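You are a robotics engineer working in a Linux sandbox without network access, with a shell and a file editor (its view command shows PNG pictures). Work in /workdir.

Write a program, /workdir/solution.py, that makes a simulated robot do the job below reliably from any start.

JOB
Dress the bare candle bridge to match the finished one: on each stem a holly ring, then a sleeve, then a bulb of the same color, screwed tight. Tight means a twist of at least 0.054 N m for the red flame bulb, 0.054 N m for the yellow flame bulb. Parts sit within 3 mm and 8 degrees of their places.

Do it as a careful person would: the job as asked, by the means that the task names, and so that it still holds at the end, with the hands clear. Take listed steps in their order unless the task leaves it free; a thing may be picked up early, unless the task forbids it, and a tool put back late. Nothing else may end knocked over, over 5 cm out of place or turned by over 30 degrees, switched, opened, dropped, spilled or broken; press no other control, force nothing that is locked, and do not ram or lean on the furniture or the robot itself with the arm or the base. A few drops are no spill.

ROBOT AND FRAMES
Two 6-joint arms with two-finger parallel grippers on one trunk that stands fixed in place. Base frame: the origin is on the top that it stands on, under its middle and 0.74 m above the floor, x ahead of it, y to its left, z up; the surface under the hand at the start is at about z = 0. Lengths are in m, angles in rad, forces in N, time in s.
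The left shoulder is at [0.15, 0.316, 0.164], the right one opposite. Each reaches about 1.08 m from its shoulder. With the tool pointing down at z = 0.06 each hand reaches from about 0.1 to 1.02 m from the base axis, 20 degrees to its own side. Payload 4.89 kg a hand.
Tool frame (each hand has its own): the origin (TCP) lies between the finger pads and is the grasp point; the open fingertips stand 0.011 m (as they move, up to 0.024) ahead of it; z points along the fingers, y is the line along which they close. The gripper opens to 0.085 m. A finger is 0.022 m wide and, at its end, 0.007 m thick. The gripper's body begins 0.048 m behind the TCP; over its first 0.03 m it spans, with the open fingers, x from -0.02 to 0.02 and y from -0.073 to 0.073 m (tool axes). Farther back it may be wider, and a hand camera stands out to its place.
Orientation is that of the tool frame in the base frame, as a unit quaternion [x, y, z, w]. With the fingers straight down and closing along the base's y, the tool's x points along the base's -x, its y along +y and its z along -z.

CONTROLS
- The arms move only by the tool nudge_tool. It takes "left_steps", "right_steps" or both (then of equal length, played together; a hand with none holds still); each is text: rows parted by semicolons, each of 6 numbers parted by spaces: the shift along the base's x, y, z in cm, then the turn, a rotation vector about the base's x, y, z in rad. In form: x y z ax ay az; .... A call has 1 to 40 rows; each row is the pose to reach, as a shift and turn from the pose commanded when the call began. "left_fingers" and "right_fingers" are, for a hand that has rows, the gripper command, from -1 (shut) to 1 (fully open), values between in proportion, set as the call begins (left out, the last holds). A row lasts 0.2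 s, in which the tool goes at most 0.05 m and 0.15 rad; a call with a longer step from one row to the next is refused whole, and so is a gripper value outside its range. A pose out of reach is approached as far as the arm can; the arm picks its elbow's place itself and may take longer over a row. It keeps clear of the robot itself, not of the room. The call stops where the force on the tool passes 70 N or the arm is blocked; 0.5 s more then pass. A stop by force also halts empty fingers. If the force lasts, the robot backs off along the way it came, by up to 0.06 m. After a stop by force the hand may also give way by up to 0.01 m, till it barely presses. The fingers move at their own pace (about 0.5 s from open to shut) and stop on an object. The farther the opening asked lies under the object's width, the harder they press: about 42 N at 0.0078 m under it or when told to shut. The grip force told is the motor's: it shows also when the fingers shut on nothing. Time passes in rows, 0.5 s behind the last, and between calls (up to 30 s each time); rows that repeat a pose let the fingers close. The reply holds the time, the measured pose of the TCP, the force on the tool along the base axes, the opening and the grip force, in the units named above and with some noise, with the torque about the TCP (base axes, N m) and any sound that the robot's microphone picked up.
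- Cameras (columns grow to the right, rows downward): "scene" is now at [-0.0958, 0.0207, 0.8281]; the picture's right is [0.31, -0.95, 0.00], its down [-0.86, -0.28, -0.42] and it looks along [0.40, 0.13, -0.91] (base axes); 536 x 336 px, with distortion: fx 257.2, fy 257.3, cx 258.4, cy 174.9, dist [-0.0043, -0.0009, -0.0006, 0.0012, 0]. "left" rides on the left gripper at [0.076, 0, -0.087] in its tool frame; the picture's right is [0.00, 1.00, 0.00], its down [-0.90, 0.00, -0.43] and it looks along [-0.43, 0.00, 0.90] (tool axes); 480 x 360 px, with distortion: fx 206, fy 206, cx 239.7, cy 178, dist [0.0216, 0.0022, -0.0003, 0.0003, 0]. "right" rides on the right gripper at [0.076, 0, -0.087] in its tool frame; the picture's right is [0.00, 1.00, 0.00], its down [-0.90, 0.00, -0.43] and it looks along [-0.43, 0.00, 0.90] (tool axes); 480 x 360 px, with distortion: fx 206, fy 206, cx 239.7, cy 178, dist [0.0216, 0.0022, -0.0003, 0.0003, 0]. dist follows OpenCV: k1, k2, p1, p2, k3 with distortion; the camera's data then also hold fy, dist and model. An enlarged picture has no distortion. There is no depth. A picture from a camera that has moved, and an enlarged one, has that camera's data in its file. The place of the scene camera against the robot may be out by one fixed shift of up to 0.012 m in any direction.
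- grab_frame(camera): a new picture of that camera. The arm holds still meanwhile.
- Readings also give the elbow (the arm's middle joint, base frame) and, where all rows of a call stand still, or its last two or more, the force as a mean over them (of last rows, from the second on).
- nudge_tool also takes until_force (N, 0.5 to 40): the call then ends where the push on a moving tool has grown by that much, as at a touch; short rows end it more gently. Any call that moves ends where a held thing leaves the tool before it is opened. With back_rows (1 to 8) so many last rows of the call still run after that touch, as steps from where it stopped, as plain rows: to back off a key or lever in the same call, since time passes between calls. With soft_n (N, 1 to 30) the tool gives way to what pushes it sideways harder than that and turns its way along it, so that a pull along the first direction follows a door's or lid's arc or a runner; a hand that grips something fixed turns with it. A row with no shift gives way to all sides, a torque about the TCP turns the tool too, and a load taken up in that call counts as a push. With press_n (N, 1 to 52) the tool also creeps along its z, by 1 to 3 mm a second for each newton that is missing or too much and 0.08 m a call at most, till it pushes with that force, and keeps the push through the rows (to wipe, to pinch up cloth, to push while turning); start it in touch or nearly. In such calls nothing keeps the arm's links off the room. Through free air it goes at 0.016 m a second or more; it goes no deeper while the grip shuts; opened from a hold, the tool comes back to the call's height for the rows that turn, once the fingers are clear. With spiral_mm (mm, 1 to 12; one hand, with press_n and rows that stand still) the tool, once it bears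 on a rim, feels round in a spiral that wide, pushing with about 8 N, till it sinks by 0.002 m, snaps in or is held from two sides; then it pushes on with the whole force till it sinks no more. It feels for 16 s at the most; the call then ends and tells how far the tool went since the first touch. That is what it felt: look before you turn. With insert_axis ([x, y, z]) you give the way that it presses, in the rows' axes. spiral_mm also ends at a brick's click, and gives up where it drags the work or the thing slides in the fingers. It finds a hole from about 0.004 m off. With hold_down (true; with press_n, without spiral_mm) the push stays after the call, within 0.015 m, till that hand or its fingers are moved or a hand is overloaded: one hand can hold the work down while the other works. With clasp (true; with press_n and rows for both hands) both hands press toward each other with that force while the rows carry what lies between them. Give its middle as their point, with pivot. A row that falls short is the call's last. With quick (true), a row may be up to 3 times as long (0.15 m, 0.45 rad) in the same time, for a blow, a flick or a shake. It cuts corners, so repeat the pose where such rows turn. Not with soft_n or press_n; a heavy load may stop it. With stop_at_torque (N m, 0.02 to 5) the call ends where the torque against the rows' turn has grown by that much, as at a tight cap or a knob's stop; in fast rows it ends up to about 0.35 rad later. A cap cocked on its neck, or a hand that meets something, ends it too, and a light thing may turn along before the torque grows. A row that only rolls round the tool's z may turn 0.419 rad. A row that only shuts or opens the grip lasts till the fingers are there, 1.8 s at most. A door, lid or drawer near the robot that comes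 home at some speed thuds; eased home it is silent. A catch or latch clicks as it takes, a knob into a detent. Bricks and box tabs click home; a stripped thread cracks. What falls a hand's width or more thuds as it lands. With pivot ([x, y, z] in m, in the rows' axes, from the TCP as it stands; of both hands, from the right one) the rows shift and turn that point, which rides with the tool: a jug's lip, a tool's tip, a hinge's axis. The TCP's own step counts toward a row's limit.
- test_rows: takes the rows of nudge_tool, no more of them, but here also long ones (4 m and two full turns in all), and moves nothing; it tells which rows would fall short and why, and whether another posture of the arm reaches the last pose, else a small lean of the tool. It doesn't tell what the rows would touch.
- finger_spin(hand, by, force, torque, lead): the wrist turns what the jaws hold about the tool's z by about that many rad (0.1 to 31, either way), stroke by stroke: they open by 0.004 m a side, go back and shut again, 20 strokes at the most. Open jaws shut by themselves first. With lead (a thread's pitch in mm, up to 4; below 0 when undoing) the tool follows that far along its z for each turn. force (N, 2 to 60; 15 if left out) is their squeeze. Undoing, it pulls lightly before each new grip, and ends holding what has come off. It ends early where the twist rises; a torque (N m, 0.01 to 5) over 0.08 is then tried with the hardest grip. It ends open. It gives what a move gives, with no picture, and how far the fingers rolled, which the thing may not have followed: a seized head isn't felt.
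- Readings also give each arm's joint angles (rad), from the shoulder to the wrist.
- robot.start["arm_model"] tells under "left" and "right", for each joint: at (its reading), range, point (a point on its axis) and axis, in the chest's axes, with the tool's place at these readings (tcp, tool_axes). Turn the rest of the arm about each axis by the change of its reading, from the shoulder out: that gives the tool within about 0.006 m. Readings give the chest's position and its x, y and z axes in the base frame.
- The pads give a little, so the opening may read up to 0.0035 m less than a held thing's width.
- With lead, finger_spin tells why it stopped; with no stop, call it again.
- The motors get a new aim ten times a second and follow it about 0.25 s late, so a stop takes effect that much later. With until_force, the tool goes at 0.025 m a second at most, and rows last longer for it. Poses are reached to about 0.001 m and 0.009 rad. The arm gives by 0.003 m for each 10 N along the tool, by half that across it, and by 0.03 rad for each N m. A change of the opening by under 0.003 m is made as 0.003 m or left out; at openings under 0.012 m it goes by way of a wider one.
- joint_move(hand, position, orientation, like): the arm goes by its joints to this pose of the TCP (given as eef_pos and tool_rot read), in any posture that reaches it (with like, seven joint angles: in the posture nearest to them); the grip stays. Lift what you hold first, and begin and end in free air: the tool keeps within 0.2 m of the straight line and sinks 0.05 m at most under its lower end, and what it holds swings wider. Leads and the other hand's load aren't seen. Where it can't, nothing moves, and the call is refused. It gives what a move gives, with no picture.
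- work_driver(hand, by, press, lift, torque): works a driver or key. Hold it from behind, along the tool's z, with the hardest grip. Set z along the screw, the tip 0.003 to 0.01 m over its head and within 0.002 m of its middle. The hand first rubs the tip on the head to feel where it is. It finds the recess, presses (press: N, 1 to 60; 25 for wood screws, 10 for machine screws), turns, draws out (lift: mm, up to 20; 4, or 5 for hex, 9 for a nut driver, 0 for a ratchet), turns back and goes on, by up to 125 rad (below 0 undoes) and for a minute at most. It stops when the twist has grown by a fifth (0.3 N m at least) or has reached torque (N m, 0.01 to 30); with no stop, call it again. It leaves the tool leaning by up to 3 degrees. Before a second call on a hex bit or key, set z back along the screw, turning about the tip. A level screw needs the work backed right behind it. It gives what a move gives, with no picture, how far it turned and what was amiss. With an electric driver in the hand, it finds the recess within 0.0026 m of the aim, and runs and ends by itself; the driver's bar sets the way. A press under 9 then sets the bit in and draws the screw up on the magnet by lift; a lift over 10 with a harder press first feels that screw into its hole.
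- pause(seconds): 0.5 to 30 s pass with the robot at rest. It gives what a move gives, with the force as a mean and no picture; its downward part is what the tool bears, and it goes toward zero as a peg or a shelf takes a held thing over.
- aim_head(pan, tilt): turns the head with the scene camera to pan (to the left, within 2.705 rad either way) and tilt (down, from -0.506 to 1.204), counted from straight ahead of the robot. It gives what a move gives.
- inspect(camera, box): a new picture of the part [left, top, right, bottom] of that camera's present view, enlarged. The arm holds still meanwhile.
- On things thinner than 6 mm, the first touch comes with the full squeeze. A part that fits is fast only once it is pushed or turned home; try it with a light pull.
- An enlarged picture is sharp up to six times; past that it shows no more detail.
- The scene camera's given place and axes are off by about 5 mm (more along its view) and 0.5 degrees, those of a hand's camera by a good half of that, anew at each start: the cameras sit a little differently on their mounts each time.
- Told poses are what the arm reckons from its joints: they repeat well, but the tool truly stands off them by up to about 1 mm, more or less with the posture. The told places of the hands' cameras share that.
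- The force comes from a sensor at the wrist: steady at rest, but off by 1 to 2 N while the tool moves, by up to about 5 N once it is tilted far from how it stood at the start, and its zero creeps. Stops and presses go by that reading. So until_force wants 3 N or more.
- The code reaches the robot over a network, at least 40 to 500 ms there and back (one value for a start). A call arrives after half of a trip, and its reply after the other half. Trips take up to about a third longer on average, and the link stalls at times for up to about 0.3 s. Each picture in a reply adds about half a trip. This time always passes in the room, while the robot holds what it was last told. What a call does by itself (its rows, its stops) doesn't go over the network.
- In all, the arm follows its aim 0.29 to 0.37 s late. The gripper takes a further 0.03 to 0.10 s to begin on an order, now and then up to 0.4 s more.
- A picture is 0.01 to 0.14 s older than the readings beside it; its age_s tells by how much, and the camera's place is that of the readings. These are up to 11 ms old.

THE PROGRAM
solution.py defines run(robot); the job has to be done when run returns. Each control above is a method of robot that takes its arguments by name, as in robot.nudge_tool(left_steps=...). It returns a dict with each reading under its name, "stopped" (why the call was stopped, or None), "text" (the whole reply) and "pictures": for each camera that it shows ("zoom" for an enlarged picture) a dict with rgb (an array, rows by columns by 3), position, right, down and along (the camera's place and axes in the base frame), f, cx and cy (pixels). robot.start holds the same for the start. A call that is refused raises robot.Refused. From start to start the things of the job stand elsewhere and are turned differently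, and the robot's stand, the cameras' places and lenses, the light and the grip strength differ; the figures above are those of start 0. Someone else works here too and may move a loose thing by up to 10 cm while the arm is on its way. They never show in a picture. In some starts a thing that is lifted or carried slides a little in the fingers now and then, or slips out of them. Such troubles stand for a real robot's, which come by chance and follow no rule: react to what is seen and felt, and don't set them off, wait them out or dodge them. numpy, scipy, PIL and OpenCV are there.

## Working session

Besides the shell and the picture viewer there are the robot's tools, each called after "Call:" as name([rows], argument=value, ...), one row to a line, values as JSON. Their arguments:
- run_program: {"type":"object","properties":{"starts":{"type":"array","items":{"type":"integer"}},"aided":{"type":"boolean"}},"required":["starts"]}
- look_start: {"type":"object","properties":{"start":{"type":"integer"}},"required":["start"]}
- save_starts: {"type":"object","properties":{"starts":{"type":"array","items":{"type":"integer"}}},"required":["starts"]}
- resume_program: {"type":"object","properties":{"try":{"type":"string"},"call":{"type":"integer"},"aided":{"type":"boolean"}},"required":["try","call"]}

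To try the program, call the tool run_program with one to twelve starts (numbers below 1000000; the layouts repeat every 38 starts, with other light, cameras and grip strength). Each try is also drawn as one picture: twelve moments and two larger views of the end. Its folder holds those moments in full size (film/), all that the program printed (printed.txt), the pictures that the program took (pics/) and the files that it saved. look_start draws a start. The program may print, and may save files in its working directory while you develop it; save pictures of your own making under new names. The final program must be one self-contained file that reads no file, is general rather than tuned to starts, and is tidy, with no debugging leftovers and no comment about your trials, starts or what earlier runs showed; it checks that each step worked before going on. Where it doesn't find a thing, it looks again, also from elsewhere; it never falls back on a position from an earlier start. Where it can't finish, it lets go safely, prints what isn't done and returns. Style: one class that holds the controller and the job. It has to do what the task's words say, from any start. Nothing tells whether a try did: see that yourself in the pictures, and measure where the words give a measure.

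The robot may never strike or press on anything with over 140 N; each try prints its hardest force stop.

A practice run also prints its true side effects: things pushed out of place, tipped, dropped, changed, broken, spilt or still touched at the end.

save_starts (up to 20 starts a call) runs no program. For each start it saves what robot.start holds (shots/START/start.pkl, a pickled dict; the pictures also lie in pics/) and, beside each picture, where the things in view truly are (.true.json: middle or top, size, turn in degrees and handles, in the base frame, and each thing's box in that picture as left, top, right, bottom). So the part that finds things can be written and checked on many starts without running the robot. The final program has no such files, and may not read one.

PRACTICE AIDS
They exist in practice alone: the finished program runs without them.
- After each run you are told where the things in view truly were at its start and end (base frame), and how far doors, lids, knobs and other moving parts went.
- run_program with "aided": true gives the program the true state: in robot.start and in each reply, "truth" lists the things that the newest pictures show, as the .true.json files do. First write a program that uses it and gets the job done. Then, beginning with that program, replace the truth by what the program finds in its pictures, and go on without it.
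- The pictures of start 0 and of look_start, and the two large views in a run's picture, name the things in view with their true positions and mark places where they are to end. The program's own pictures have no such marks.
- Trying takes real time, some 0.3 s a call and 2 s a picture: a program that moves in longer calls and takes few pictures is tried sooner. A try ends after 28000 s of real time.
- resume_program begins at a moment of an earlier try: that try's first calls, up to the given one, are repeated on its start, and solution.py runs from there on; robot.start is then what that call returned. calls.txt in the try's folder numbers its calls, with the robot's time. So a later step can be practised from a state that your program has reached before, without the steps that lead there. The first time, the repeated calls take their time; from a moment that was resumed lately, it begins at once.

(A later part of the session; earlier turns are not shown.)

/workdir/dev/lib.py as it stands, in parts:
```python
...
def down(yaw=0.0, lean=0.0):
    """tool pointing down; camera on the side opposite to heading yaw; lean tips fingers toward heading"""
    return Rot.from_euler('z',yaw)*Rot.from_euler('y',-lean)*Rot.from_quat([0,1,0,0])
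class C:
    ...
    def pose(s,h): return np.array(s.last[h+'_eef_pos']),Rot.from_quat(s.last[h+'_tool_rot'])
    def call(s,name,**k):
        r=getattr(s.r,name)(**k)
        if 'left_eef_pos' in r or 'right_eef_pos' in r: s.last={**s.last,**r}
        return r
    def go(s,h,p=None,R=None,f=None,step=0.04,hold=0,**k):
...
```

Call:
run_program(starts=[0])

```text
start 0: the program ran to its end; ended at 142 s after 79 calls; force stops 0; side effects: none; picture: runs/006_start0/film.png
truly, at the start (base frame, m): bare candle bridge middle [0.252, 0.09, 0.071], turned -92.0 degrees; holly ring middle [0.183, 0.35, 0.006], turned 178.0 degrees; short candle sleeve middle [0.139, 0.284, 0.03], turned 103.0 degrees; holly ring middle [0.084, 0.076, 0.006], turned -19.0 degrees; tall candle sleeve middle [0.407, 0.183, 0.043], turned 55.0 degrees; holly ring middle [0.407, 0.108, 0.006], turned -20.0 degrees; short candle sleeve middle [0.023, 0.139, 0.03], turned -35.0 degrees; red flame bulb middle [0.283, -0.122, 0.011], turned 86.0 degrees; yellow flame bulb middle [0.12, -0.174, 0.011], turned 127.0 degrees; red flame bulb middle [0.352, 0.011, 0.011], turned -163.0 degrees; finished candle bridge middle [0.51, 0.12, 0.093], turned -90.0 degrees; bulb holder middle [0.21, -0.14, 0.01], turned -90.0 degrees; peg board middle [0.28, 0.38, 0.013], turned -90.0 degrees
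truly, at the end (base frame, m): bare candle bridge middle [0.252, 0.09, 0.071], turned -92.0 degrees; holly ring middle [0.183, 0.35, 0.006], turned 178.0 degrees; short candle sleeve middle [0.139, 0.284, 0.03], turned 103.0 degrees; holly ring middle [0.084, 0.076, 0.006], turned -19.0 degrees; tall candle sleeve middle [0.407, 0.183, 0.043], turned 55.0 degrees; holly ring middle [0.407, 0.108, 0.006], turned -20.0 degrees; short candle sleeve middle [0.023, 0.139, 0.03], turned -35.0 degrees; red flame bulb middle [0.283, -0.122, 0.011], turned 86.0 degrees; yellow flame bulb middle [0.12, -0.174, 0.011], turned 127.0 degrees; red flame bulb middle [0.352, 0.011, 0.011], turned -163.0 degrees; finished candle bridge middle [0.51, 0.12, 0.093], turned -90.0 degrees; bulb holder middle [0.21, -0.14, 0.01], turned -90.0 degrees; peg board middle [0.28, 0.38, 0.013], turned -90.0 degrees
```

```bash
cd /workdir; python3 - <<'E'
import pickle,numpy as np,cv2
from scipy.spatial.transform import Rotation as Rot
np.set_printoptions(precision=4,suppress=True,linewidth=200)
L=pickle.load(open('runs/006_start0/log.pkl','rb'))
ims=[];big=[]
for e in L:
    p=e['pic'];h=e['h'];d=e['read']
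    R=Rot.from_quat(d[h+'_tool_rot']).as_matrix()
    print(e['name'],h,d['time_s'],d[h+'_eef_pos'],R.T@(p['position']-d[h+'_eef_pos']),R.T@p['along'],d[h+'_joint angles'][-1])
    im=cv2.resize(p['rgb'][:,:,::-1],(480,360))
    if e['name']=='mid' or e['name'].startswith('side'): ims.append(cv2.resize(im,(240,180)))
    else: big.append(im)
ims=[ims[i] for i in (0,1,3,4,6,9,12,13,14,15,17,18)]
big+= [big[0]*0]*(-len(big)%3)
cv2.imwrite('dev/m.png',np.vstack([np.hstack(ims[:6]),np.hstack(ims[6:])]+[np.hstack(big[i:i+3]) for i in range(0,len(big),3)]))
E
```

```text
mid right 3.9 [0.2521, 0.0898, 0.1802] [ 0.0766  0.     -0.0863] [-0.4299 -0.0004  0.9029] 0.164
mid right 7.8 [0.2523, 0.0897, 0.1802] [ 0.0765  0.     -0.0863] [-0.431   0.0006  0.9023] 1.733
mid right 11.7 [0.2523, 0.0898, 0.1802] [ 0.0764  0.0005 -0.0864] [-0.43   -0.0012  0.9029] 0.161
mid right 15.5 [0.2524, 0.09, 0.1801] [ 0.076  -0.     -0.0864] [-0.4289 -0.0001  0.9034] -1.408
mid right 18.8 [0.2525, 0.09, 0.18] [ 0.076  -0.0002 -0.0861] [-0.4311 -0.0008  0.9023] -2.536
mid right 22.1 [0.2519, 0.0898, 0.1799] [ 0.076  -0.     -0.0866] [-0.4289  0.0011  0.9033] -1.412
mid right 26.0 [0.2518, 0.0902, 0.2597] [ 0.0764  0.0003 -0.086 ] [-0.4294 -0.0009  0.9031] 0.164
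mid right 29.9 [0.2518, 0.0901, 0.26] [ 0.0766 -0.0003 -0.0861] [-0.4317 -0.0004  0.9021] 1.733
mid right 33.8 [0.2517, 0.09, 0.2598] [ 0.0762  0.0002 -0.0862] [-0.4294 -0.0008  0.9031] 0.157
mid right 37.7 [0.2518, 0.0902, 0.2597] [ 0.0761 -0.     -0.0861] [-0.4296  0.0001  0.9031] -1.405
mid right 41.0 [0.2518, 0.0901, 0.2603] [ 0.0762 -0.0001 -0.0864] [-0.4299 -0.0003  0.9029] -2.539
mid right 44.3 [0.2517, 0.0898, 0.2599] [ 0.0758 -0.0001 -0.0863] [-0.429   0.001   0.9033] -1.408
side right 49.2 [0.2521, 0.0899, 0.2403] [ 0.0769  0.0001 -0.0861] [-0.4311  0.0005  0.9023] 0.963
side2 right 49.2 [0.2521, 0.0899, 0.2403] [ 0.0769  0.0001 -0.0862] [-0.4312  0.0007  0.9023] 0.963
all right 49.2 [0.2521, 0.0899, 0.2403] [ 0.0769  0.0001 -0.0862] [-0.4312  0.0007  0.9023] 0.963
end right 56.0 [0.2522, -0.091, 0.1275] [ 0.0768  0.0004 -0.0861] [-0.4296 -0.0003  0.903 ] -1.466
post1 right 63.3 [0.4028, -0.1014, 0.1575] [ 0.0765 -0.0002 -0.0864] [-0.4287 -0.0013  0.9035] -2.803
front right 63.3 [0.4028, -0.1014, 0.1575] [ 0.0764 -0.     -0.0864] [-0.4281 -0.0014  0.9037] -2.803
post2 right 70.6 [0.1342, -0.1973, 0.3072] [ 0.0768  0.0004 -0.0862] [-0.4319  0.0025  0.902 ] -2.471
mid left 81.7 [0.2517, 0.0903, 0.1798] [ 0.0769  0.0007 -0.0867] [-0.4323 -0.0018  0.9017] -0.113
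mid left 85.5 [0.2517, 0.0903, 0.1796] [ 0.0758  0.0005 -0.0865] [-0.4301 -0.0009  0.9028] 1.457
mid left 89.4 [0.2516, 0.0903, 0.1799] [ 0.077   0.0006 -0.0868] [-0.43    0.0001  0.9029] -0.112
mid left 93.3 [0.2517, 0.0902, 0.1796] [ 0.077  -0.0006 -0.0863] [-0.4308  0.0015  0.9025] -1.686
mid left 96.6 [0.2516, 0.0901, 0.1794] [ 0.0762 -0.0008 -0.0864] [-0.4302  0.0015  0.9028] -2.813
mid left 99.9 [0.2517, 0.0902, 0.1798] [ 0.077  -0.0008 -0.0865] [-0.4311  0.001   0.9023] -1.686
mid left 103.8 [0.2519, 0.0902, 0.2597] [ 0.0767  0.0005 -0.0865] [-0.4311 -0.002   0.9023] -0.113
mid left 107.7 [0.252, 0.0902, 0.2594] [ 0.076   0.0005 -0.0863] [-0.4316 -0.0015  0.9021] 1.457
mid left 111.6 [0.2521, 0.0901, 0.26] [ 0.0766  0.0003 -0.0866] [-0.4296 -0.0009  0.903 ] -0.113
mid left 115.5 [0.252, 0.0908, 0.2597] [ 0.0766 -0.0002 -0.0865] [-0.4303 -0.0003  0.9026] -1.686
mid left 118.8 [0.2521, 0.0904, 0.2595] [ 0.0756 -0.0006 -0.0868] [-0.429  -0.      0.9033] -2.813
mid left 122.0 [0.2523, 0.0904, 0.2594] [ 0.0765 -0.0006 -0.0868] [-0.429  -0.0004  0.9033] -1.684
grip1 right 128.2 [0.4545, -0.138, 0.3074] [ 0.0767  0.0002 -0.0867] [-0.4297  0.0001  0.903 ] -2.086
grip2 right 131.9 [0.4543, -0.1382, 0.3073] [ 0.0766  0.0001 -0.0866] [-0.4294 -0.0018  0.9031] -2.087
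grip3 right 135.7 [0.4544, -0.1382, 0.3073] [ 0.0765  0.0002 -0.0866] [-0.4293 -0.0018  0.9031] -2.086
grip4 right 138.2 [0.4543, -0.1382, 0.3073] [ 0.0766  0.0001 -0.0866] [-0.4294 -0.0018  0.9031] -2.087
grip5 right 141.8 [0.4543, -0.1382, 0.3073] [ 0.0766  0.0001 -0.0866] [-0.4294 -0.0018  0.9031] -2.086
```

View /workdir/dev/m.png

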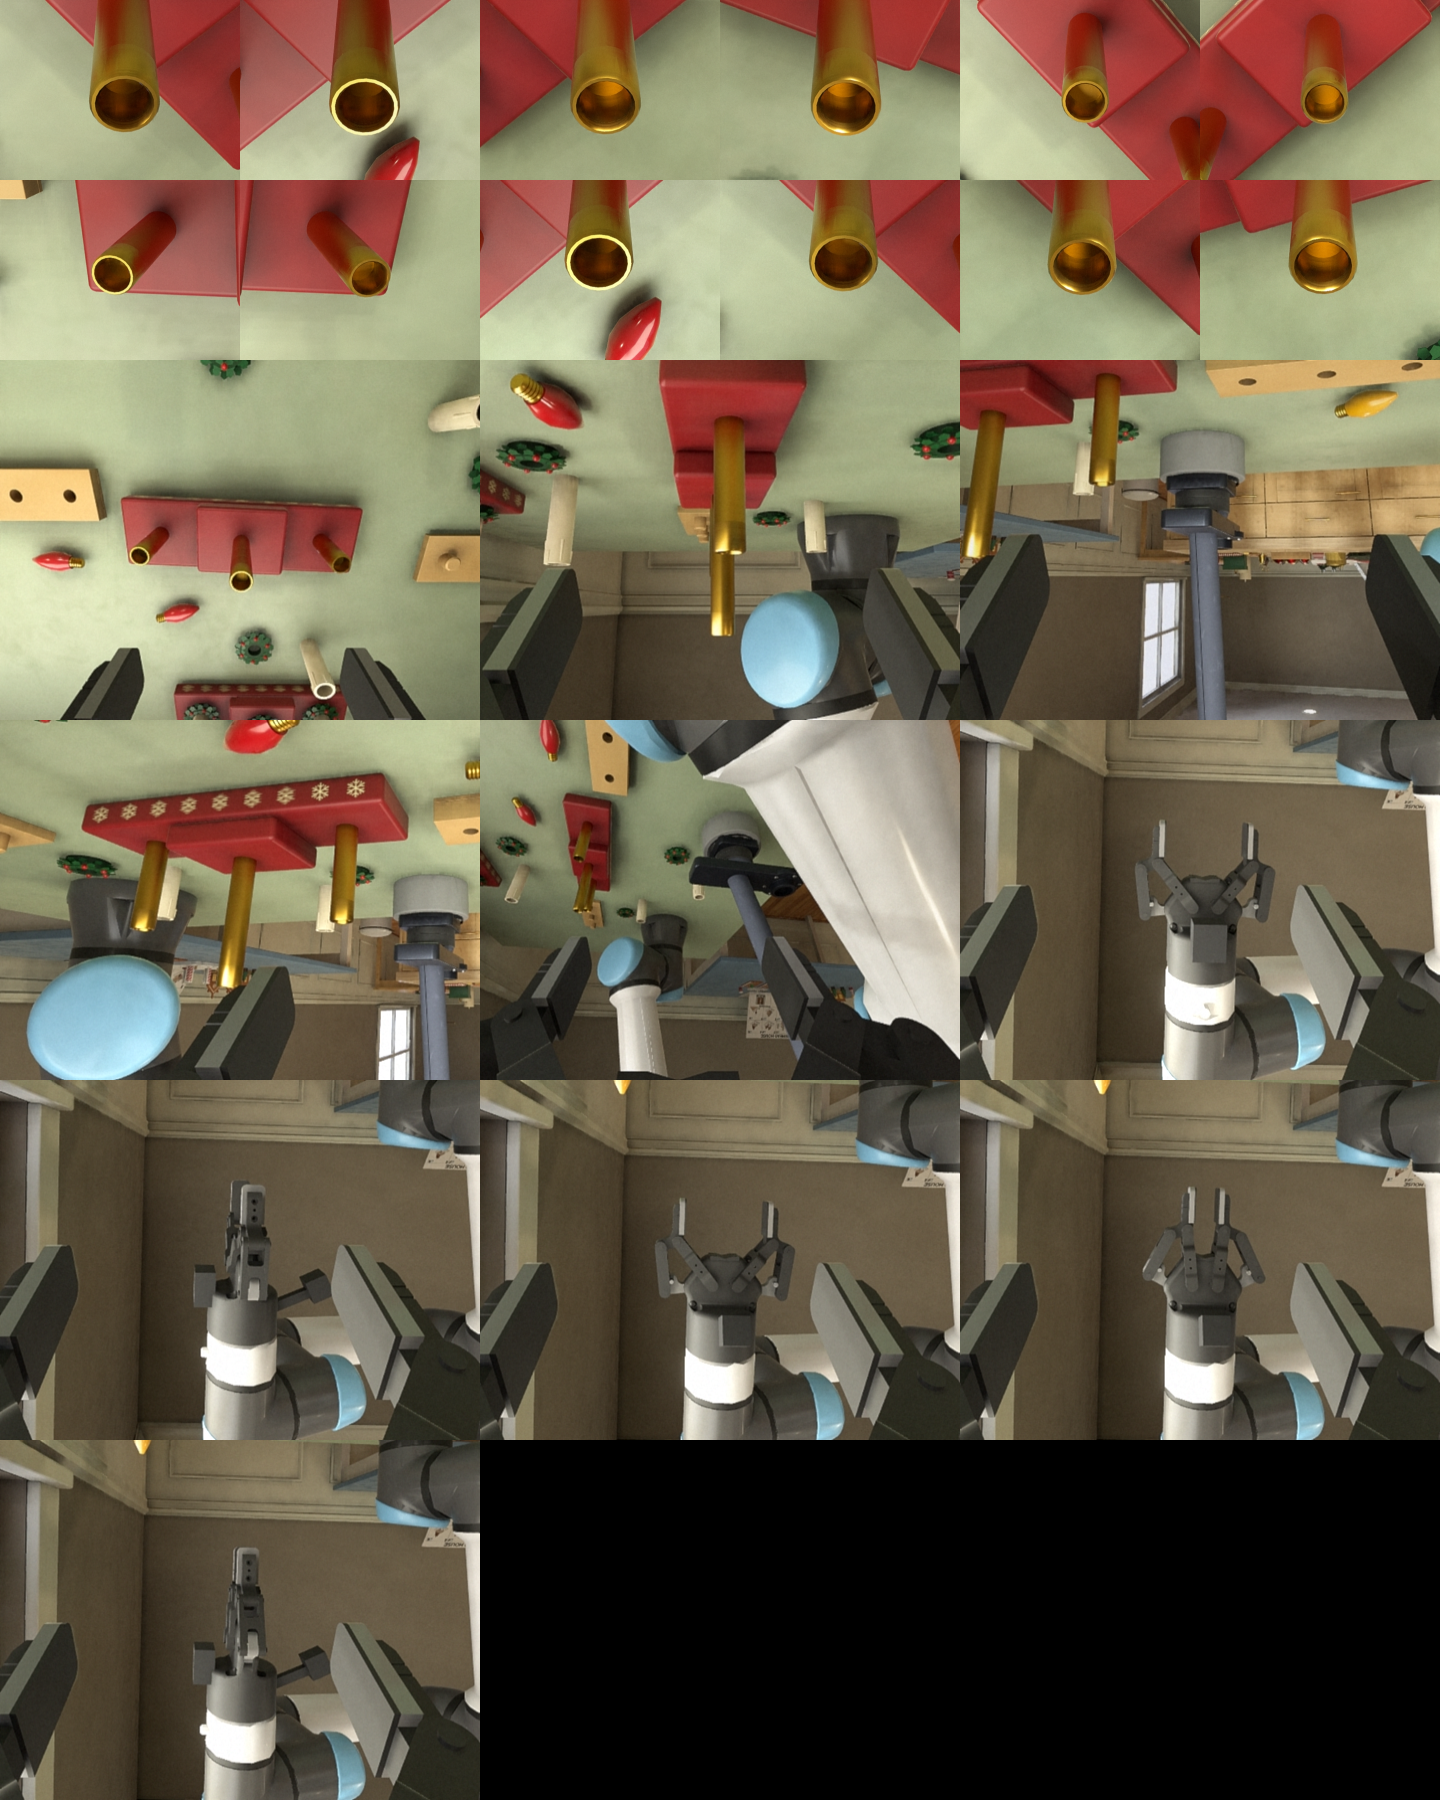

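```bash
cd /workdir; cat > dev/v0.py <<'E'
import numpy as np, cv2
from types import SimpleNamespace as Rec
from scipy.spatial.transform import Rotation as Rot
from scipy.optimize import least_squares
from scipy.ndimage import map_coordinates
def make_view(pic, mount=np.zeros(6)):
    axes=Rot.from_matrix(np.array([pic['right'],pic['down'],pic['along']])).as_matrix()
    return Rec(rgb=pic['rgb'],pos=np.array(pic['position'])+axes.T@mount[:3],axes=Rot.from_rotvec(mount[3:]).as_matrix()@axes,f=pic['f'],c=np.array([pic['cx'],pic['cy']]))
def project(v,P):
    q=(np.asarray(P)-v.pos)@v.axes.T
    return v.c+v.f*q[...,:2]/q[...,2:]
def on_plane(v,uv,z):
    uv=np.asarray(uv,float)
    d=np.concatenate([(uv-v.c)/v.f,np.ones(uv.shape[:-1]+(1,))],-1)@v.axes
    return v.pos+d*((z-v.pos[2])/d[...,2:])
def sample(img,uv):
    sh=uv.shape[:-1]; uv=uv.reshape(sh[0],-1,2).astype('f4')
    o=cv2.remap(img,uv[...,0],uv[...,1],cv2.INTER_LINEAR,borderMode=cv2.BORDER_REPLICATE)
    return o.reshape(sh+img.shape[2:])
def polar(v,c,rs,n=72):
    a=np.arange(n)*2*np.pi/n
    P=c+np.stack([np.cos(a),np.sin(a),0*a],-1)[:,None]*rs[None,:,None]
    return sample(v.rgb.astype('f4'),project(v,P))
E
python3 - <<'E'
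import sys; sys.path.insert(0,'dev')
from v0 import *
import pickle
np.set_printoptions(precision=2,suppress=True,linewidth=200)
L=pickle.load(open('runs/006_start0/log.pkl','rb'))
N=np.array([[0,1,0],[-0.9028,0,-0.43],[-0.43,0,0.9028]])
ims=[]
for e in L:
    if e['name']!='mid': continue
    v=make_view(e['pic']); d=e['read']; h=e['h']
    R=v.axes.T@N
    print(h,1000*(v.pos-R@[0.0763,0,-0.0864]-d[h+'_eef_pos']),1000*(Rot.from_matrix(R)*Rot.from_quat(d[h+'_tool_rot']).inv()).as_rotvec())
    g=(np.arange(240)-119.5)*1e-4
    X,Y=np.meshgrid(g,g,indexing='ij')
    ims.append(sample(v.rgb,project(v,np.stack([X+0.252,Y+0.09,X*0+0.142],-1))))
ims=[ims[i] for i in (0,1,3,4,6,7,12,13,15,16,18,19)]
cv2.imwrite('dev/m.png',np.vstack([np.hstack(ims[:6]),np.hstack(ims[6:])])[:,:,::-1])
E
```

```text
right [-0.25 -0.23 -0.13] [-0.7  -0.49  0.85]
right [-0.02  0.14  0.03] [-0.3  -1.34 -0.07]
right [-0.3   0.15 -0.02] [-0.73 -0.74 -0.69]
right [-0.11  0.17 -0.12] [-1.17 -0.71 -0.86]
right [-0.47  0.22 -0.19] [-0.36  1.23 -1.51]
right [-0.19  0.09  0.15] [-1.81  0.09 -0.21]
right [-0.26  0.03 -0.47] [-1.31 -0.41  0.23]
right [-0.33 -0.15 -0.11] [-1.92 -0.74  0.82]
right [-0.06  0.06 -0.28] [-0.52  0.34 -1.6 ]
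right [-0.06  0.12 -0.31] [-0.62 -0.03 -0.59]
right [-0.14  0.2   0.02] [-0.41 -0.32 -1.89]
right [-0.27  0.23 -0.14] [-1.36 -0.24  0.69]
left [0.06 0.58 0.46] [-2.59 -1.01 -2.01]
left [0.09 0.61 0.11] [-0.33 -0.52 -0.91]
left [-0.01  0.91  0.36] [0.01 0.07 0.36]
left [ 0.12  0.75 -0.  ] [-1.71 -0.46  0.21]
left [0.11 0.68 0.04] [-1.46  0.71 -0.09]
left [-0.04  0.9   0.2 ] [-1.5   0.28  0.47]
left [-0.04  0.39  0.24] [-1.5  -0.24 -2.93]
left [ 0.12  0.58 -0.  ] [ 0.54 -1.95 -1.36]
left [-0.12  0.4   0.21] [-0.21  0.88 -0.58]
left [0.08 0.32 0.15] [0.54 1.02 1.51]
left [-0.31  0.79  0.32] [-0.84 -0.88 -0.98]
left [-0.24  0.7   0.27] [ 0.43 -1.23 -2.12]
```

View /workdir/dev/m.png

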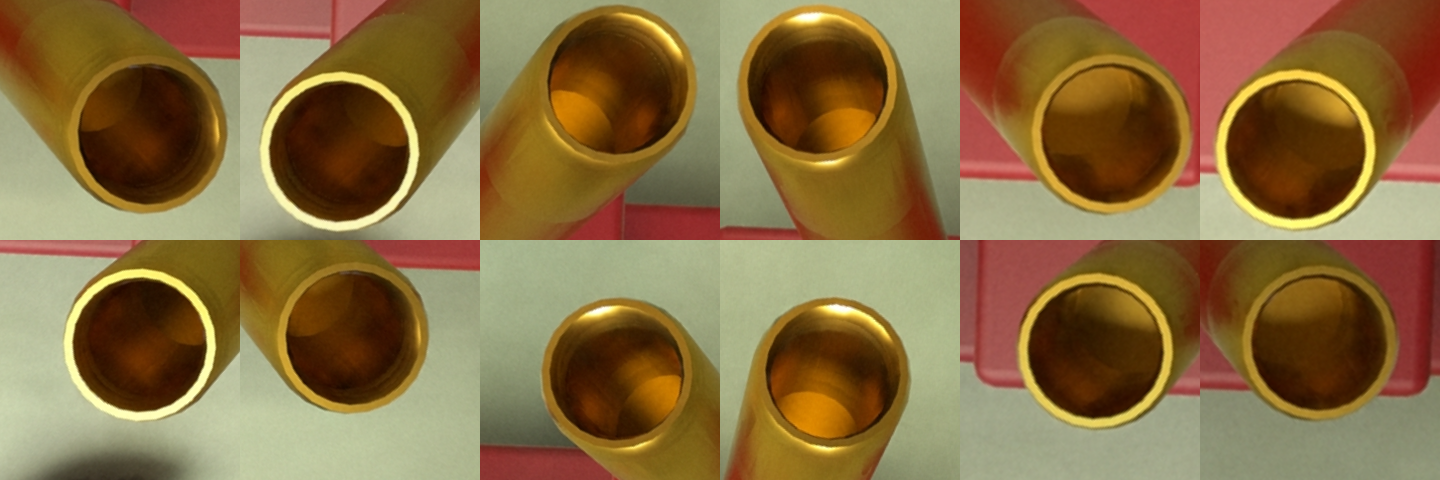

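```bash
cd /workdir; cat >> dev/v0.py <<'E'
def find_circle(v,centre,edges,reach):
    """edges: (radius, sign) pairs; sign +1 brighter outside, -1 darker outside, 0 either"""
    centre=np.array(centre,float)
    res=max(np.linalg.norm(centre-v.pos)/v.f,0.00012)
    rmax=max(r for r,_ in edges)
    n=int((rmax+reach)/res)+6
    g=np.arange(-n,n+1)*res
    X,Y=np.meshgrid(g,g)
    im=sample(v.rgb,project(v,centre+np.stack([X,Y,0*X],-1))).astype('f4')
    lum=cv2.GaussianBlur(np.log(im@np.float32([0.45,0.45,0.1])+20),(0,0),1.0)
    gy,gx=np.gradient(lum)
    norm=np.hypot(gx,gy)+0.02
    gx,gy=gx/norm,gy/norm
    k=int(rmax/res)+3
    U,V=np.meshgrid(np.arange(-k,k+1),np.arange(-k,k+1)); D=np.hypot(U,V)+1e-6
    score=0
    for r,sign in edges:
        w=np.exp(-0.5*(D-r/res)**2); w/=w.sum(); ux,uy=U/D,V/D
        terms=[(gx,sign*ux),(gy,sign*uy)] if sign else [(gx*gx-gy*gy,(ux*ux-uy*uy)/2),(gx*gy,2*ux*uy)]
        for a,b in terms: score=score+cv2.matchTemplate(a.astype('f4'),(w*b).astype('f4'),cv2.TM_CCORR)
    _,best,_,at=cv2.minMaxLoc(score)
    c=np.array(at,float)+k
    a=np.arange(90)*2*np.pi/90; U=np.c_[np.cos(a),np.sin(a)]
    r,sign=edges[0]; r=r/res
    for width in (3.5,2.5):
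        t=np.arange(-width,width+0.01,0.25)
        prof=sample(lum,c+U[:,None]*(r+t)[None,:,None])
        d=sign*(prof[:,4:]-prof[:,:-4]); t=t[2:-2]
        w=np.maximum(d-0.6*d.max(1,keepdims=True),0); ok=d.max(1)>0.015
        off=(w*t).sum(1)/(w.sum(1)+1e-9)
        A=np.c_[U,np.ones(len(U))][ok]
        x=least_squares(lambda x:A@x-off[ok],np.zeros(3),loss='cauchy',f_scale=0.4).x
        c=c+x[:2]; r+=x[2]
    good=np.sum(np.abs(A@x-off[ok])<0.8)/len(U)
    return Rec(centre=centre+np.r_[(c-n)*res,0],radius=r*res,score=best/len(edges),good=good)
E
cat > dev/t1.py <<'E'
import sys; sys.path.insert(0,'dev')
from v0 import *
import pickle,time
np.set_printoptions(precision=2,suppress=True,linewidth=200)
L=pickle.load(open('runs/006_start0/log.pkl','rb'))
for h in('right','left'):
    obs=[]
    for e in L:
        if e['name']!='mid' or e['h']!=h: continue
        v=make_view(e['pic']); t=time.time()
        c=find_circle(v,[0.252,0.09,0.142],[(0.0068,1),(0.0078,-1)],0.012)
        print(h,c.centre*1000,round(c.radius*1000,2),round(c.score,2),round(c.good,2),round(time.time()-t,2))
        obs.append((e['pic'],project(v,c.centre),c.radius/np.linalg.norm(c.centre-v.pos)))
    def res(x,obs):
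        o=[]
        for pic,uv,ang in obs:
            v=make_view(pic,x[:6]*1e-3); P=np.array([0.252,0.09,0.142])+x[6:9]*1e-3
            o+=list((on_plane(v,uv,P[2])-P)[:2]*1e3/0.1)
        return np.r_[o,x[:3]/3,x[3:6]/5,x[8]/0.5]
    for sub in (obs,[obs[i] for i in (1,3,6,7,9)],[obs[i] for i in (0,3,7)]):
        r=least_squares(res,np.zeros(9),args=(sub,)); print(r.x, res(r.x,obs)[:-7]*0.1)
    for pic,uv,ang in obs:
        v=make_view(pic,r.x[:6]*1e-3); print(round(ang*np.linalg.norm(np.array([0.252,0.09,0.142])+r.x[6:9]*1e-3-v.pos)*1000,2),end=' ')
    print()
E
python3 dev/t1.py
```

```text
right [253.41  92.8  142.  ] 6.98 0.53 0.83 0.04
right [255.14  87.95 142.  ] 6.98 0.83 1.0 0.02
right [253.4   93.14 142.  ] 6.99 0.53 0.83 0.02
right [248.44  91.74 142.  ] 7.0 0.5 0.69 0.01
right [248.39  87.8  142.  ] 6.99 0.52 0.71 0.02
right [248.29  91.68 142.  ] 7.01 0.49 0.67 0.01
right [253.31  93.07 142.  ] 6.97 0.67 0.94 0.01
right [254.89  87.6  142.  ] 6.96 0.77 1.0 0.01
right [253.61  93.14 142.  ] 6.98 0.63 0.94 0.01
right [248.52  91.56 142.  ] 6.86 0.5 0.76 0.01
right [248.57  87.53 142.  ] 6.99 0.44 0.79 0.01
right [248.3   91.51 142.  ] 6.96 0.49 0.79 0.01
[-0.9  -2.69 -0.4  -3.21  0.2   0.51 -0.37 -0.25 -0.01] [-0.12 -0.22  0.25  0.09 -0.12  0.12  0.09  0.09 -0.11  0.2  -0.06  0.05 -0.18  0.04 -0.02 -0.28  0.12  0.11  0.17 -0.07  0.03 -0.03 -0.04 -0.1 ]
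[-1.07 -2.87 -0.33 -2.19 -0.67  0.09 -0.31 -0.27  0.  ] [-0.18 -0.28  0.11  0.11 -0.18  0.06  0.1   0.11 -0.14  0.29 -0.04  0.06 -0.23  0.1  -0.04 -0.28  0.07  0.17  0.06 -0.04 -0.06 -0.05 -0.15 -0.07]
[-0.57 -2.73 -2.2  -3.68  1.13  0.4  -0.53 -0.23 -0.02] [-0.02 -0.01  0.63  0.12 -0.02  0.33  0.    0.01 -0.01 -0.06 -0.14 -0.03 -0.33 -0.11  0.01 -0.01 -0.02 -0.04  0.45 -0.4   0.53 -0.08  0.24 -0.44]
7.01 7.0 7.02 7.03 7.02 7.03 6.99 6.98 7.0 6.89 7.01 6.99 
left [250.48  91.98 142.  ] 6.66 0.67 1.0 0.01
left [249.74  89.27 142.  ] 6.68 0.36 0.89 0.01
left [250.36  92.27 142.  ] 6.66 0.67 1.0 0.01
left [253.91  91.79 142.  ] 6.87 0.36 0.43 0.01
left [254.01  89.13 142.  ] 6.7 0.28 0.48 0.02
left [253.67  91.82 142.  ] 6.87 0.37 0.53 0.02
left [251.02  91.6  142.  ] 6.77 0.8 1.0 0.01
left [250.2   89.91 142.  ] 6.77 0.66 0.99 0.01
left [250.87  91.6  142.  ] 6.76 0.8 1.0 0.01
left [253.09  91.03 142.  ] 6.79 0.57 0.82 0.01
left [252.93  89.47 142.  ] 6.88 0.42 0.63 0.01
left [252.85  91.14 142.  ] 6.79 0.58 0.83 0.01
[-0.37  2.44 -1.86 -4.34  0.22 -0.01 -0.27  0.37 -0.08] [ 0.1  -0.35 -0.03  0.24 -0.02 -0.06  0.24  0.06  0.24 -0.06 -0.    0.1  -0.02 -0.08 -0.23  0.23 -0.17 -0.07  0.06 -0.05  0.01 -0.03 -0.19  0.07]
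[-0.61  2.06 -2.88 -2.3  -0.35 -0.56 -0.29  0.44 -0.1 ] [ 0.02 -0.56  0.11  0.07 -0.09 -0.26  0.12  0.08  0.28  0.03 -0.11  0.12 -0.09 -0.2  -0.16  0.07 -0.24 -0.19  0.02 -0.03  0.08 -0.02 -0.23  0.08]
[ 1.13  2.06 -2.37 -1.83  9.36  4.79  0.04  0.21 -0.08] [-0.02 -0.08 -0.47  0.59 -0.14  0.21  0.05  0.03 -0.2  -0.1  -0.19  0.07 -0.67 -0.44 -0.03  0.05 -0.82 -0.43 -0.77  0.45 -0.21  0.74 -1.02  0.56]
6.82 6.84 6.82 7.03 6.86 7.03 6.87 6.87 6.86 6.89 6.97 6.89 
```

```bash
cd /workdir; cat > dev/t2.py <<'E'
import sys; sys.path.insert(0,'dev')
from v0 import *
import pickle,json,collections
np.set_printoptions(precision=2,suppress=True,linewidth=200)
C=collections.defaultdict(list); tabs=[]
W=np.full((700,900,3),255,np.uint8)
col={'holly':(0,90,0),'red':(0,0,255),'yellow':(0,200,255),'short':(255,0,0),'tall':(255,0,0),'bare':(120,0,160),'peg':(0,100,160),'bulb':(160,160,0),'table':(120,255,120)}
for s in range(38):
    d=pickle.load(open(f'shots/{s}/start.pkl','rb'))
    for cam in('scene','left','right'):
        v=make_view(d['pictures'][cam]); T=json.load(open(f'shots/{s}/pics/000_{cam}.true.json'))['things']
        X,Y=np.meshgrid(np.arange(0.1,0.55,0.01),np.arange(-0.4,0.4,0.01))
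        uv=project(v,np.stack([X,Y,0*X],-1)).reshape(-1,2); H,Wd=v.rgb.shape[:2]
        uv=uv[(uv[:,0]>0)&(uv[:,0]<Wd-1)&(uv[:,1]>0)&(uv[:,1]<(H-1 if cam=='scene' else 200))].astype(int)
        if len(uv)<50: continue
        px=v.rgb[uv[:,1],uv[:,0]].astype(float)+1
        px=px[(px[:,1]>px[:,2]*1.08)&(px[:,1]>px[:,0]*0.95)]
        tab=np.median(px,0); tabs.append(np.r_[tab,np.log(tab[0]/tab[1]),np.log(tab[2]/tab[1])])
        for p in px[::60]: C['table'].append(p/tab)
        for t in T:
            if 'box' not in t or t['name'].startswith('fin'): continue
            P=np.array(t['centre']); n=t['name'].split()[0]
            if n=='holly': P=P+[0.012,0,0.006]
            if n=='bare': P=P+[0,0,-0.045]+0.025*np.array([-np.sin(np.radians(t['yaw'])),np.cos(np.radians(t['yaw'])),0])
            if n=='bulb': P=P+[0.015,0,0.01]
            if n=='peg': P=P+[0.015,0.02,0]
            if cam=='scene' and n not in('bare','peg','bulb'): continue
            u=project(v,P).round().astype(int)
            if 0<=u[0]<Wd and 0<=u[1]<H: C[n].append((v.rgb[u[1],u[0]]+1.)/tab)
tabs=np.array(tabs); print('table',np.percentile(tabs,[0,10,50,90,100],axis=0))
for n,c in C.items():
    c=np.log(c); f=np.c_[c[:,0]-c[:,1],c[:,2]-c[:,1],c[:,1]]
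    print(n,len(c),*np.percentile(f,[3,20,50,80,97],axis=0).T)
E
python3 dev/t2.py
```

```text
table [[ 90.    93.    73.    -0.11  -0.36]
 [146.   152.15 115.3   -0.07  -0.28]
 [162.   169.5  134.    -0.04  -0.25]
 [187.4  195.4  153.7    0.    -0.22]
 [214.   220.   172.     0.04  -0.19]]
table 3080 [-0.03 -0.01 -0.    0.01  0.05] [-0.08 -0.04 -0.    0.03  0.07] [-0.45 -0.19  0.01  0.14  0.26]
bare 63 [0.4  0.56 0.79 1.08 1.52] [-1.1  -0.2   0.12  0.17  0.2 ] [-1.89 -1.41 -0.99 -0.64 -0.38]
bulb 34 [0.03 0.13 0.2  0.22 0.24] [-0.26 -0.17 -0.11 -0.07  0.03] [0.   0.08 0.17 0.21 0.25]
peg 60 [0.06 0.24 0.27 0.28 0.29] [-0.32 -0.28 -0.27 -0.21 -0.05] [-0.37 -0.24 -0.13 -0.06  0.06]
tall 19 [0.05 0.09 0.11 0.13 0.13] [-0.2  -0.18 -0.01  0.02  0.06] [-1.2  -0.42  0.    0.12  0.25]
holly 47 [-0.65 -0.44 -0.19 -0.03  0.69] [-0.48 -0.32 -0.19 -0.06  0.07] [-1.31 -1.12 -0.77 -0.54 -0.23]
red 25 [0.58 0.95 1.21 1.49 1.58] [-0.02  0.13  0.17  0.2   0.25] [-1.45 -1.39 -1.18 -0.72 -0.22]
short 26 [0.08 0.09 0.11 0.13 0.19] [-0.5  -0.18 -0.02  0.02  0.06] [-1.69 -0.61 -0.13  0.02  0.18]
yellow 16 [0.04 0.12 0.22 0.37 0.39] [-1.44 -1.21 -0.55 -0.3  -0.16] [-0.29  0.03  0.15  0.21  0.3 ]
```

```bash
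cd /workdir; cat >> dev/v0.py <<'E'
GLASS=[(0.012,0.0075),(0.0235,0.011),(0.034,0.011),(0.046,0.0073),(0.057,0.002)]
THREAD=[(0.0,0.0042),(0.002,0.0058),(0.012,0.0058)]
ANG=np.arange(48)*2*np.pi/48
def frame(axis):
    a=np.array(axis,float); a/=np.linalg.norm(a)
    x=np.cross([0,1,0] if abs(a[1])<0.9 else [1,0,0],a); x/=np.linalg.norm(x)
    return np.c_[x,np.cross(a,x),a]
def lathe(profile): return np.vstack([np.c_[r*np.cos(ANG),r*np.sin(ANG),np.full(len(ANG),s)] for s,r in profile])
def outline(v,o,R,solids,step=4):
    hulls=[]
    for P in solids:
        uv=project(v,o+P@R.T).astype('f4'); i=cv2.convexHull(uv,returnPoints=False)[:,0]; hulls.append((P[i],uv[i]))
    L,Nn,K=[],[],[]
    for k,(P,uv) in enumerate(hulls):
        e=np.roll(uv,-1,0)-uv; l=np.linalg.norm(e,axis=1); cum=np.r_[0,np.cumsum(l)]
        t=np.arange(0,cum[-1],step); i=np.clip(np.searchsorted(cum,t,'right')-1,0,len(l)-1); w=((t-cum[i])/(l[i]+1e-9))[:,None]
        z=((o+P@R.T)-v.pos)@v.axes[2]; j=(i+1)%len(l)
        w3=w/z[j,None]/(w/z[j,None]+(1-w)/z[i,None])
        pts=uv[i]+w*e[i]; keep=np.ones(len(t),bool)
        for m,(_,other) in enumerate(hulls):
            if m!=k: keep&=np.array([cv2.pointPolygonTest(other,(float(a),float(b)),True)<-2 for a,b in pts])
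        L.append((P[i]*(1-w3)+P[j]*w3)[keep]); Nn.append((np.c_[e[i,1],-e[i,0]]/(l[i,None]+1e-9))[keep]); K.append(np.full(keep.sum(),k))
    return np.vstack(L),np.vstack(Nn),np.concatenate(K)
def fit_outline(v,pose,x0,sig,solids,reaches=(20,8,4,3),keep=None):
    x=np.array(x0,float); x0=x.copy()
    im=cv2.GaussianBlur(v.rgb.astype('f4'),(0,0),0.8)
    f=np.log(im+15); f=f[...,0]-0.6*f[...,1]-0.4*f[...,2]
    for reach in reaches:
        o,R=pose(x); L,N,K=outline(v,o,R,solids)
        if keep is not None: m=keep(L); L,N,K=L[m],N[m],K[m]
        uv=project(v,o+L@R.T)
        t=np.arange(-reach-1,reach+1.01,0.5)
        at=uv[:,None]+N[:,None]*t[None,:,None]
        if reach>5: p=sample(f,at); d=p[:,:-4]-p[:,4:]
        else: p=sample(im,at); d=np.linalg.norm(p[:,:-4]-p[:,4:],axis=-1)
        t=t[2:-2]; w=np.maximum(d-0.7*d.max(1,keepdims=True),0)
        w*=np.abs(t[None]-t[d.argmax(1)][:,None])<2.1
        tgt=uv+N*((w*t).sum(1)/(w.sum(1)+1e-9))[:,None]
        sc=max(0.5,reach/6)
        def res(x):
            o,R=pose(x); e=((project(v,o+L@R.T)-tgt)*N).sum(1)
            return np.r_[np.sign(e)*sc*np.sqrt(np.log1p((e/sc)**2))/2,(x-x0)/sig]
        x=least_squares(res,x,x_scale=sig).x
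    o,R=pose(x); uv=project(v,o+L@R.T); e=((uv-tgt)*N).sum(1)
    return Rec(x=x,o=o,R=R,uv=uv,tgt=tgt,e=e,L=L,good=np.mean(np.abs(e)<1.2))
def draw(v,f):
    im=v.rgb[:,:,::-1].copy()
    for p in f.uv: cv2.circle(im,tuple(int(round(a*8)) for a in p),4,(255,255,0),-1,cv2.LINE_AA,3)
    return im
MOUNT0={'right':np.array([-0.9,-2.69,-0.4,-3.21,0.2,0.51])*1e-3,'left':np.array([-0.37,2.44,-1.86,-4.34,0.22,0])*1e-3}
BULB=[lathe(GLASS),lathe(THREAD)]
def lying(x):
    a=np.array([np.cos(x[2])*np.cos(x[3]),np.sin(x[2])*np.cos(x[3]),np.sin(x[3])]); h=np.array([-np.sin(x[2]),np.cos(x[2]),0])
    return np.array([x[0],x[1],x[4]])-0.0285*a,np.c_[h,np.cross(a,h),a]
E
python3 - <<'E'
import sys; sys.path.insert(0,'dev')
from v0 import *
import pickle
np.set_printoptions(precision=4,suppress=True,linewidth=200)
v=make_view(pickle.load(open('runs/005_start0/bulb.pkl','rb')),MOUNT0['right'])
f=fit_outline(v,lying,[0.283,-0.122,np.radians(-94),0,0.011],np.array([0.005,0.005,0.2,0.1,0.003]),BULB)
print(f.x,np.degrees(f.x[2:4]),f.good)
for s0 in np.arange(0,0.058,0.003):
    m=(np.abs(f.L[:,2]-s0)<0.0015)
    if m.any(): print(round(s0*1000),round(-np.median(f.e[m])*0.135/v.f*1000,2),end='; ')
cv2.imwrite('dev/m.png',draw(v,f))
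# bridge geometry
L=pickle.load(open('runs/006_start0/log.pkl','rb'))
for e in L:
    if e['name'].startswith('side'):
        v=make_view(e['pic'],MOUNT0['right'])
        for z in (0.095,0.1,0.105):
            c=find_circle(v,[e['P'][0],e['P'][1],z],[(0.0069,1),(0.0079,-1)],0.012); print(c)
E
```

```text
[ 0.284  -0.1223 -1.6124 -0.0755  0.0085] [-92.3819  -4.3245] 0.723404255319149
0 -0.54; 3 -0.24; 6 -0.45; 9 -0.22; 12 -0.2; 15 -0.29; 18 -0.18; 21 -0.04; 24 0.04; 27 0.03; 30 0.04; 33 0.03; 36 -0.06; 39 0.03; 42 0.09; 45 0.06; 48 -0.06; 51 -0.06; 54 -0.06; 57 -0.02; namespace(centre=array([0.2488, 0.0045, 0.095 ]), radius=np.float64(0.006950178353180258), score=0.8440275192260742, good=np.float64(1.0))
namespace(centre=array([0.2471, 0.0063, 0.1   ]), radius=np.float64(0.006798190472621394), score=0.8128377199172974, good=np.float64(1.0))
namespace(centre=array([0.2455, 0.0082, 0.105 ]), radius=np.float64(0.006645539610466082), score=0.6491032838821411, good=np.float64(1.0))
namespace(centre=array([0.2556, 0.175 , 0.095 ]), radius=np.float64(0.006989401201812935), score=0.4542447626590729, good=np.float64(0.9))
namespace(centre=array([0.2538, 0.1732, 0.1   ]), radius=np.float64(0.006837548742489758), score=0.4344921112060547, good=np.float64(0.9))
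namespace(centre=array([0.252 , 0.1713, 0.105 ]), radius=np.float64(0.006684836996627115), score=0.36838823556900024, good=np.float64(0.9))
```

View /workdir/dev/m.png

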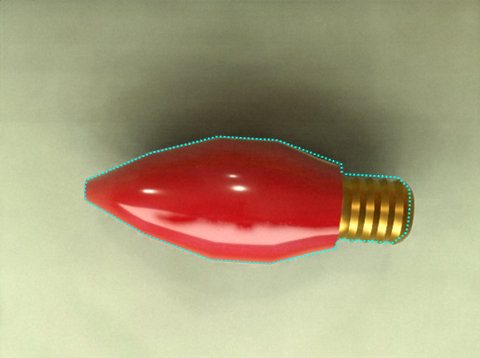

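```bash
cd /workdir; cat > dev/x0.py <<'E'
np.set_printoptions(precision=4,suppress=True,linewidth=200)
NM=np.array([[0,1,0],[-0.9028,0,-0.43],[-0.43,0,0.9028]]); M0=np.array([0.0763,0,-0.0864])
def gapcmd(g): return g/0.0425-1
class X(C):
    def zoom(s,h,P,half,name=None):
        p,R=s.pose(h); M=R.as_matrix()
        v=Rec(pos=p+M@M0,axes=NM@M.T,f=206,c=np.array([240,178]))
        u,w=project(v,P); half=max(30,half*206/np.linalg.norm(P-v.pos))
        u=np.clip(u,half*4/3,480-half*4/3); w=np.clip(w,half,360-half)
        r=s.call('inspect',camera=h,box=[int(u-half*4/3),int(w-half),int(u+half*4/3),int(w+half)])
        pic=r['pictures']['zoom']; v=make_view(pic,MOUNT0[h]); t=make_view(pic)
        v.tR=t.axes.T@NM; v.tp=t.pos-v.tR@M0
        if name: cv2.imwrite(name+'.png',v.rgb[:,:,::-1]); pickle.dump(v,open(name+'.pkl','wb'))
        return v
    def rep(s,tag,h,r=None):
        l=s.last
        print(tag,'t',l['time_s'],'p',l[h+'_eef_pos'],'F',l[h+'_wrist_force'],'T',l[h+'_torque'],'gap',l[h+'_finger_gap'],l[h+'_gripper_force'],'stop',l['stopped'])
        if r is not None: print('   ',[x for x in r['text'].split('\n') if not x.startswith(('left_','right_','chest','head','time_s','right joints','left joints'))])
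    def held(s,h,o,ax,solids,name,half=0.035,sig=(0.003,0.001,0.003,0.03,0.1)):
        p,R=s.pose(h); v=s.zoom(h,p+R.apply(o+0.02*ax),half,name)
        F=np.c_[np.cross([0,1,0],ax),[0,1,0],ax]
        def pose(x):
            Q=F@Rot.from_rotvec([x[3],x[4],0]).as_matrix()
            return v.tp+v.tR@(o+0.029*ax+x[:3]-0.029*Q[:,2]),v.tR@Q
        f=fit_outline(v,pose,np.zeros(5),np.array(sig),solids,keep=lambda L:L[:,2]<0.022)
        cv2.imwrite(name+'_fit.png',draw(v,f)); print(name,f.x,f.good)
        return v.tR.T@(f.o-v.tp),v.tR.T@f.R[:,2],v
E
cat > dev/e3.py <<'E'
def run(robot):
    c=X(robot); h='right'
    B=np.array([0.2840,-0.1223,0.011]); yaw=-1.6124; a=np.array([np.cos(yaw),np.sin(yaw),0])
    c.go('left',[0.42,0.35,0.3],down(-1.57,0.6))
    c.go('left',[0.37,0.2,0.2],down(-2.4,0.8))
    R=down(yaw,-np.pi/4); z=R.apply([0,0,1])
    cross=B-0.0285*a+0.023*a; P=cross-0.021*z
    c.go(h,P+[0,0,0.25],down(yaw))
    c.go(h,P+[0,0,0.06],R,f=gapcmd(0.04),hold=1)
    c.zoom(h,B,0.04,'a_pre')
    c.go(h,P,until_force=5); c.rep('down',h)
    r=c.go(h,f=gapcmd(0.018),hold=3); c.rep('grip',h,r)
    c.go(h,P+[0,0,0.05],hold=1); c.rep('lift',h)
    o=R.inv().apply(B-0.0285*a-P); ax=R.inv().apply(a)
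    c.zoom(h,B+[0,0,0.05],0.04,'b_lift')
    c.go(h,P+[0,0,0.22],down(yaw))
    c.go(h,None,down(0.8))
    R2=down(0.8,np.pi/4)
    c.go(h,None,R2,hold=1)
    o,ax,v=c.held(h,o,ax,BULB,'c_held'); print(o,ax)
    S=np.array([0.2517,0.0898,0.142])
    w=R2.apply(ax); R2=Rot.from_rotvec(np.cross(w,[0,0,1]))*R2
    c.go(h,S+[0,0,0.06]-R2.apply(o),R2)
    c.go(h,S+[0,0,0.004]-R2.apply(o),R2,hold=2)
    o,ax,v=c.held(h,o,ax,BULB,'d_held'); print(o,ax,'tip',v.tp+v.tR@o)
    c.zoom('left',S+[0,0,0.015],0.02,'e_side')
    c.rep('above',h)
E
cat dev/lib.py dev/v0.py dev/x0.py dev/e3.py > solution.py
```

```text
(no output)
```

Call:
run_program(starts=[0])

```text
start 0: the program ran to its end; ended at 31 s after 17 calls; force stops 0; side effects: none; picture: runs/007_start0/film.png
truly, at the start (base frame, m): bare candle bridge middle [0.252, 0.09, 0.071], turned -92.0 degrees; holly ring middle [0.183, 0.35, 0.006], turned 178.0 degrees; short candle sleeve middle [0.139, 0.284, 0.03], turned 103.0 degrees; holly ring middle [0.084, 0.076, 0.006], turned -19.0 degrees; tall candle sleeve middle [0.407, 0.183, 0.043], turned 55.0 degrees; holly ring middle [0.407, 0.108, 0.006], turned -20.0 degrees; short candle sleeve middle [0.023, 0.139, 0.03], turned -35.0 degrees; red flame bulb middle [0.283, -0.122, 0.011], turned 86.0 degrees; yellow flame bulb middle [0.12, -0.174, 0.011], turned 127.0 degrees; red flame bulb middle [0.352, 0.011, 0.011], turned -163.0 degrees; finished candle bridge middle [0.51, 0.12, 0.093], turned -90.0 degrees; bulb holder middle [0.21, -0.14, 0.01], turned -90.0 degrees; peg board middle [0.28, 0.38, 0.013], turned -90.0 degrees
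truly, at the end (base frame, m): bare candle bridge middle [0.252, 0.09, 0.071], turned -92.0 degrees; holly ring middle [0.183, 0.35, 0.006], turned 178.0 degrees; short candle sleeve middle [0.139, 0.284, 0.03], turned 103.0 degrees; holly ring middle [0.084, 0.076, 0.006], turned -19.0 degrees; tall candle sleeve middle [0.407, 0.183, 0.043], turned 55.0 degrees; holly ring middle [0.407, 0.108, 0.006], turned -20.0 degrees; short candle sleeve middle [0.023, 0.139, 0.03], turned -35.0 degrees; yellow flame bulb middle [0.12, -0.174, 0.011], turned 127.0 degrees; red flame bulb middle [0.352, 0.011, 0.011], turned -163.0 degrees; finished candle bridge middle [0.51, 0.12, 0.093], turned -90.0 degrees; peg board middle [0.28, 0.38, 0.013], turned -90.0 degrees; bulb holder middle [0.21, -0.14, 0.01], turned -90.0 degrees
down t 12.5 p [0.2837, -0.1317, 0.093] F [2.1, 1.6, 1.0] T [-0.29, 0.22, 0.21] gap 0.0401 0.1 stop None
grip t 14.4 p [0.2837, -0.1317, 0.0929] F [2.2, 1.6, 1.1] T [-0.29, 0.22, 0.2] gap 0.018 0.0 stop None
    []
lift t 15.5 p [0.2837, -0.1317, 0.0929] F [2.0, 1.7, 1.1] T [-0.31, 0.22, 0.18] gap 0.018 0.0 stop None
c_held [-0.0014  0.     -0.0006 -0.0064 -0.0544] 0.391304347826087
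[ 0.0138 -0.0001  0.0378] [-0.6676  0.0064 -0.7444]
d_held [ 0.     -0.0002 -0.001  -0.0138  0.0252] 0.5606060606060606
[ 0.0144 -0.0008  0.0363] [-0.686   0.0202 -0.7273] tip [0.2516 0.0876 0.1639]
above t 29.9 p [0.2419, 0.0785, 0.2006] F [1.6, 0.2, 0.8] T [-0.1, 0.22, 0.12] gap 0.018 0.1 stop None
```

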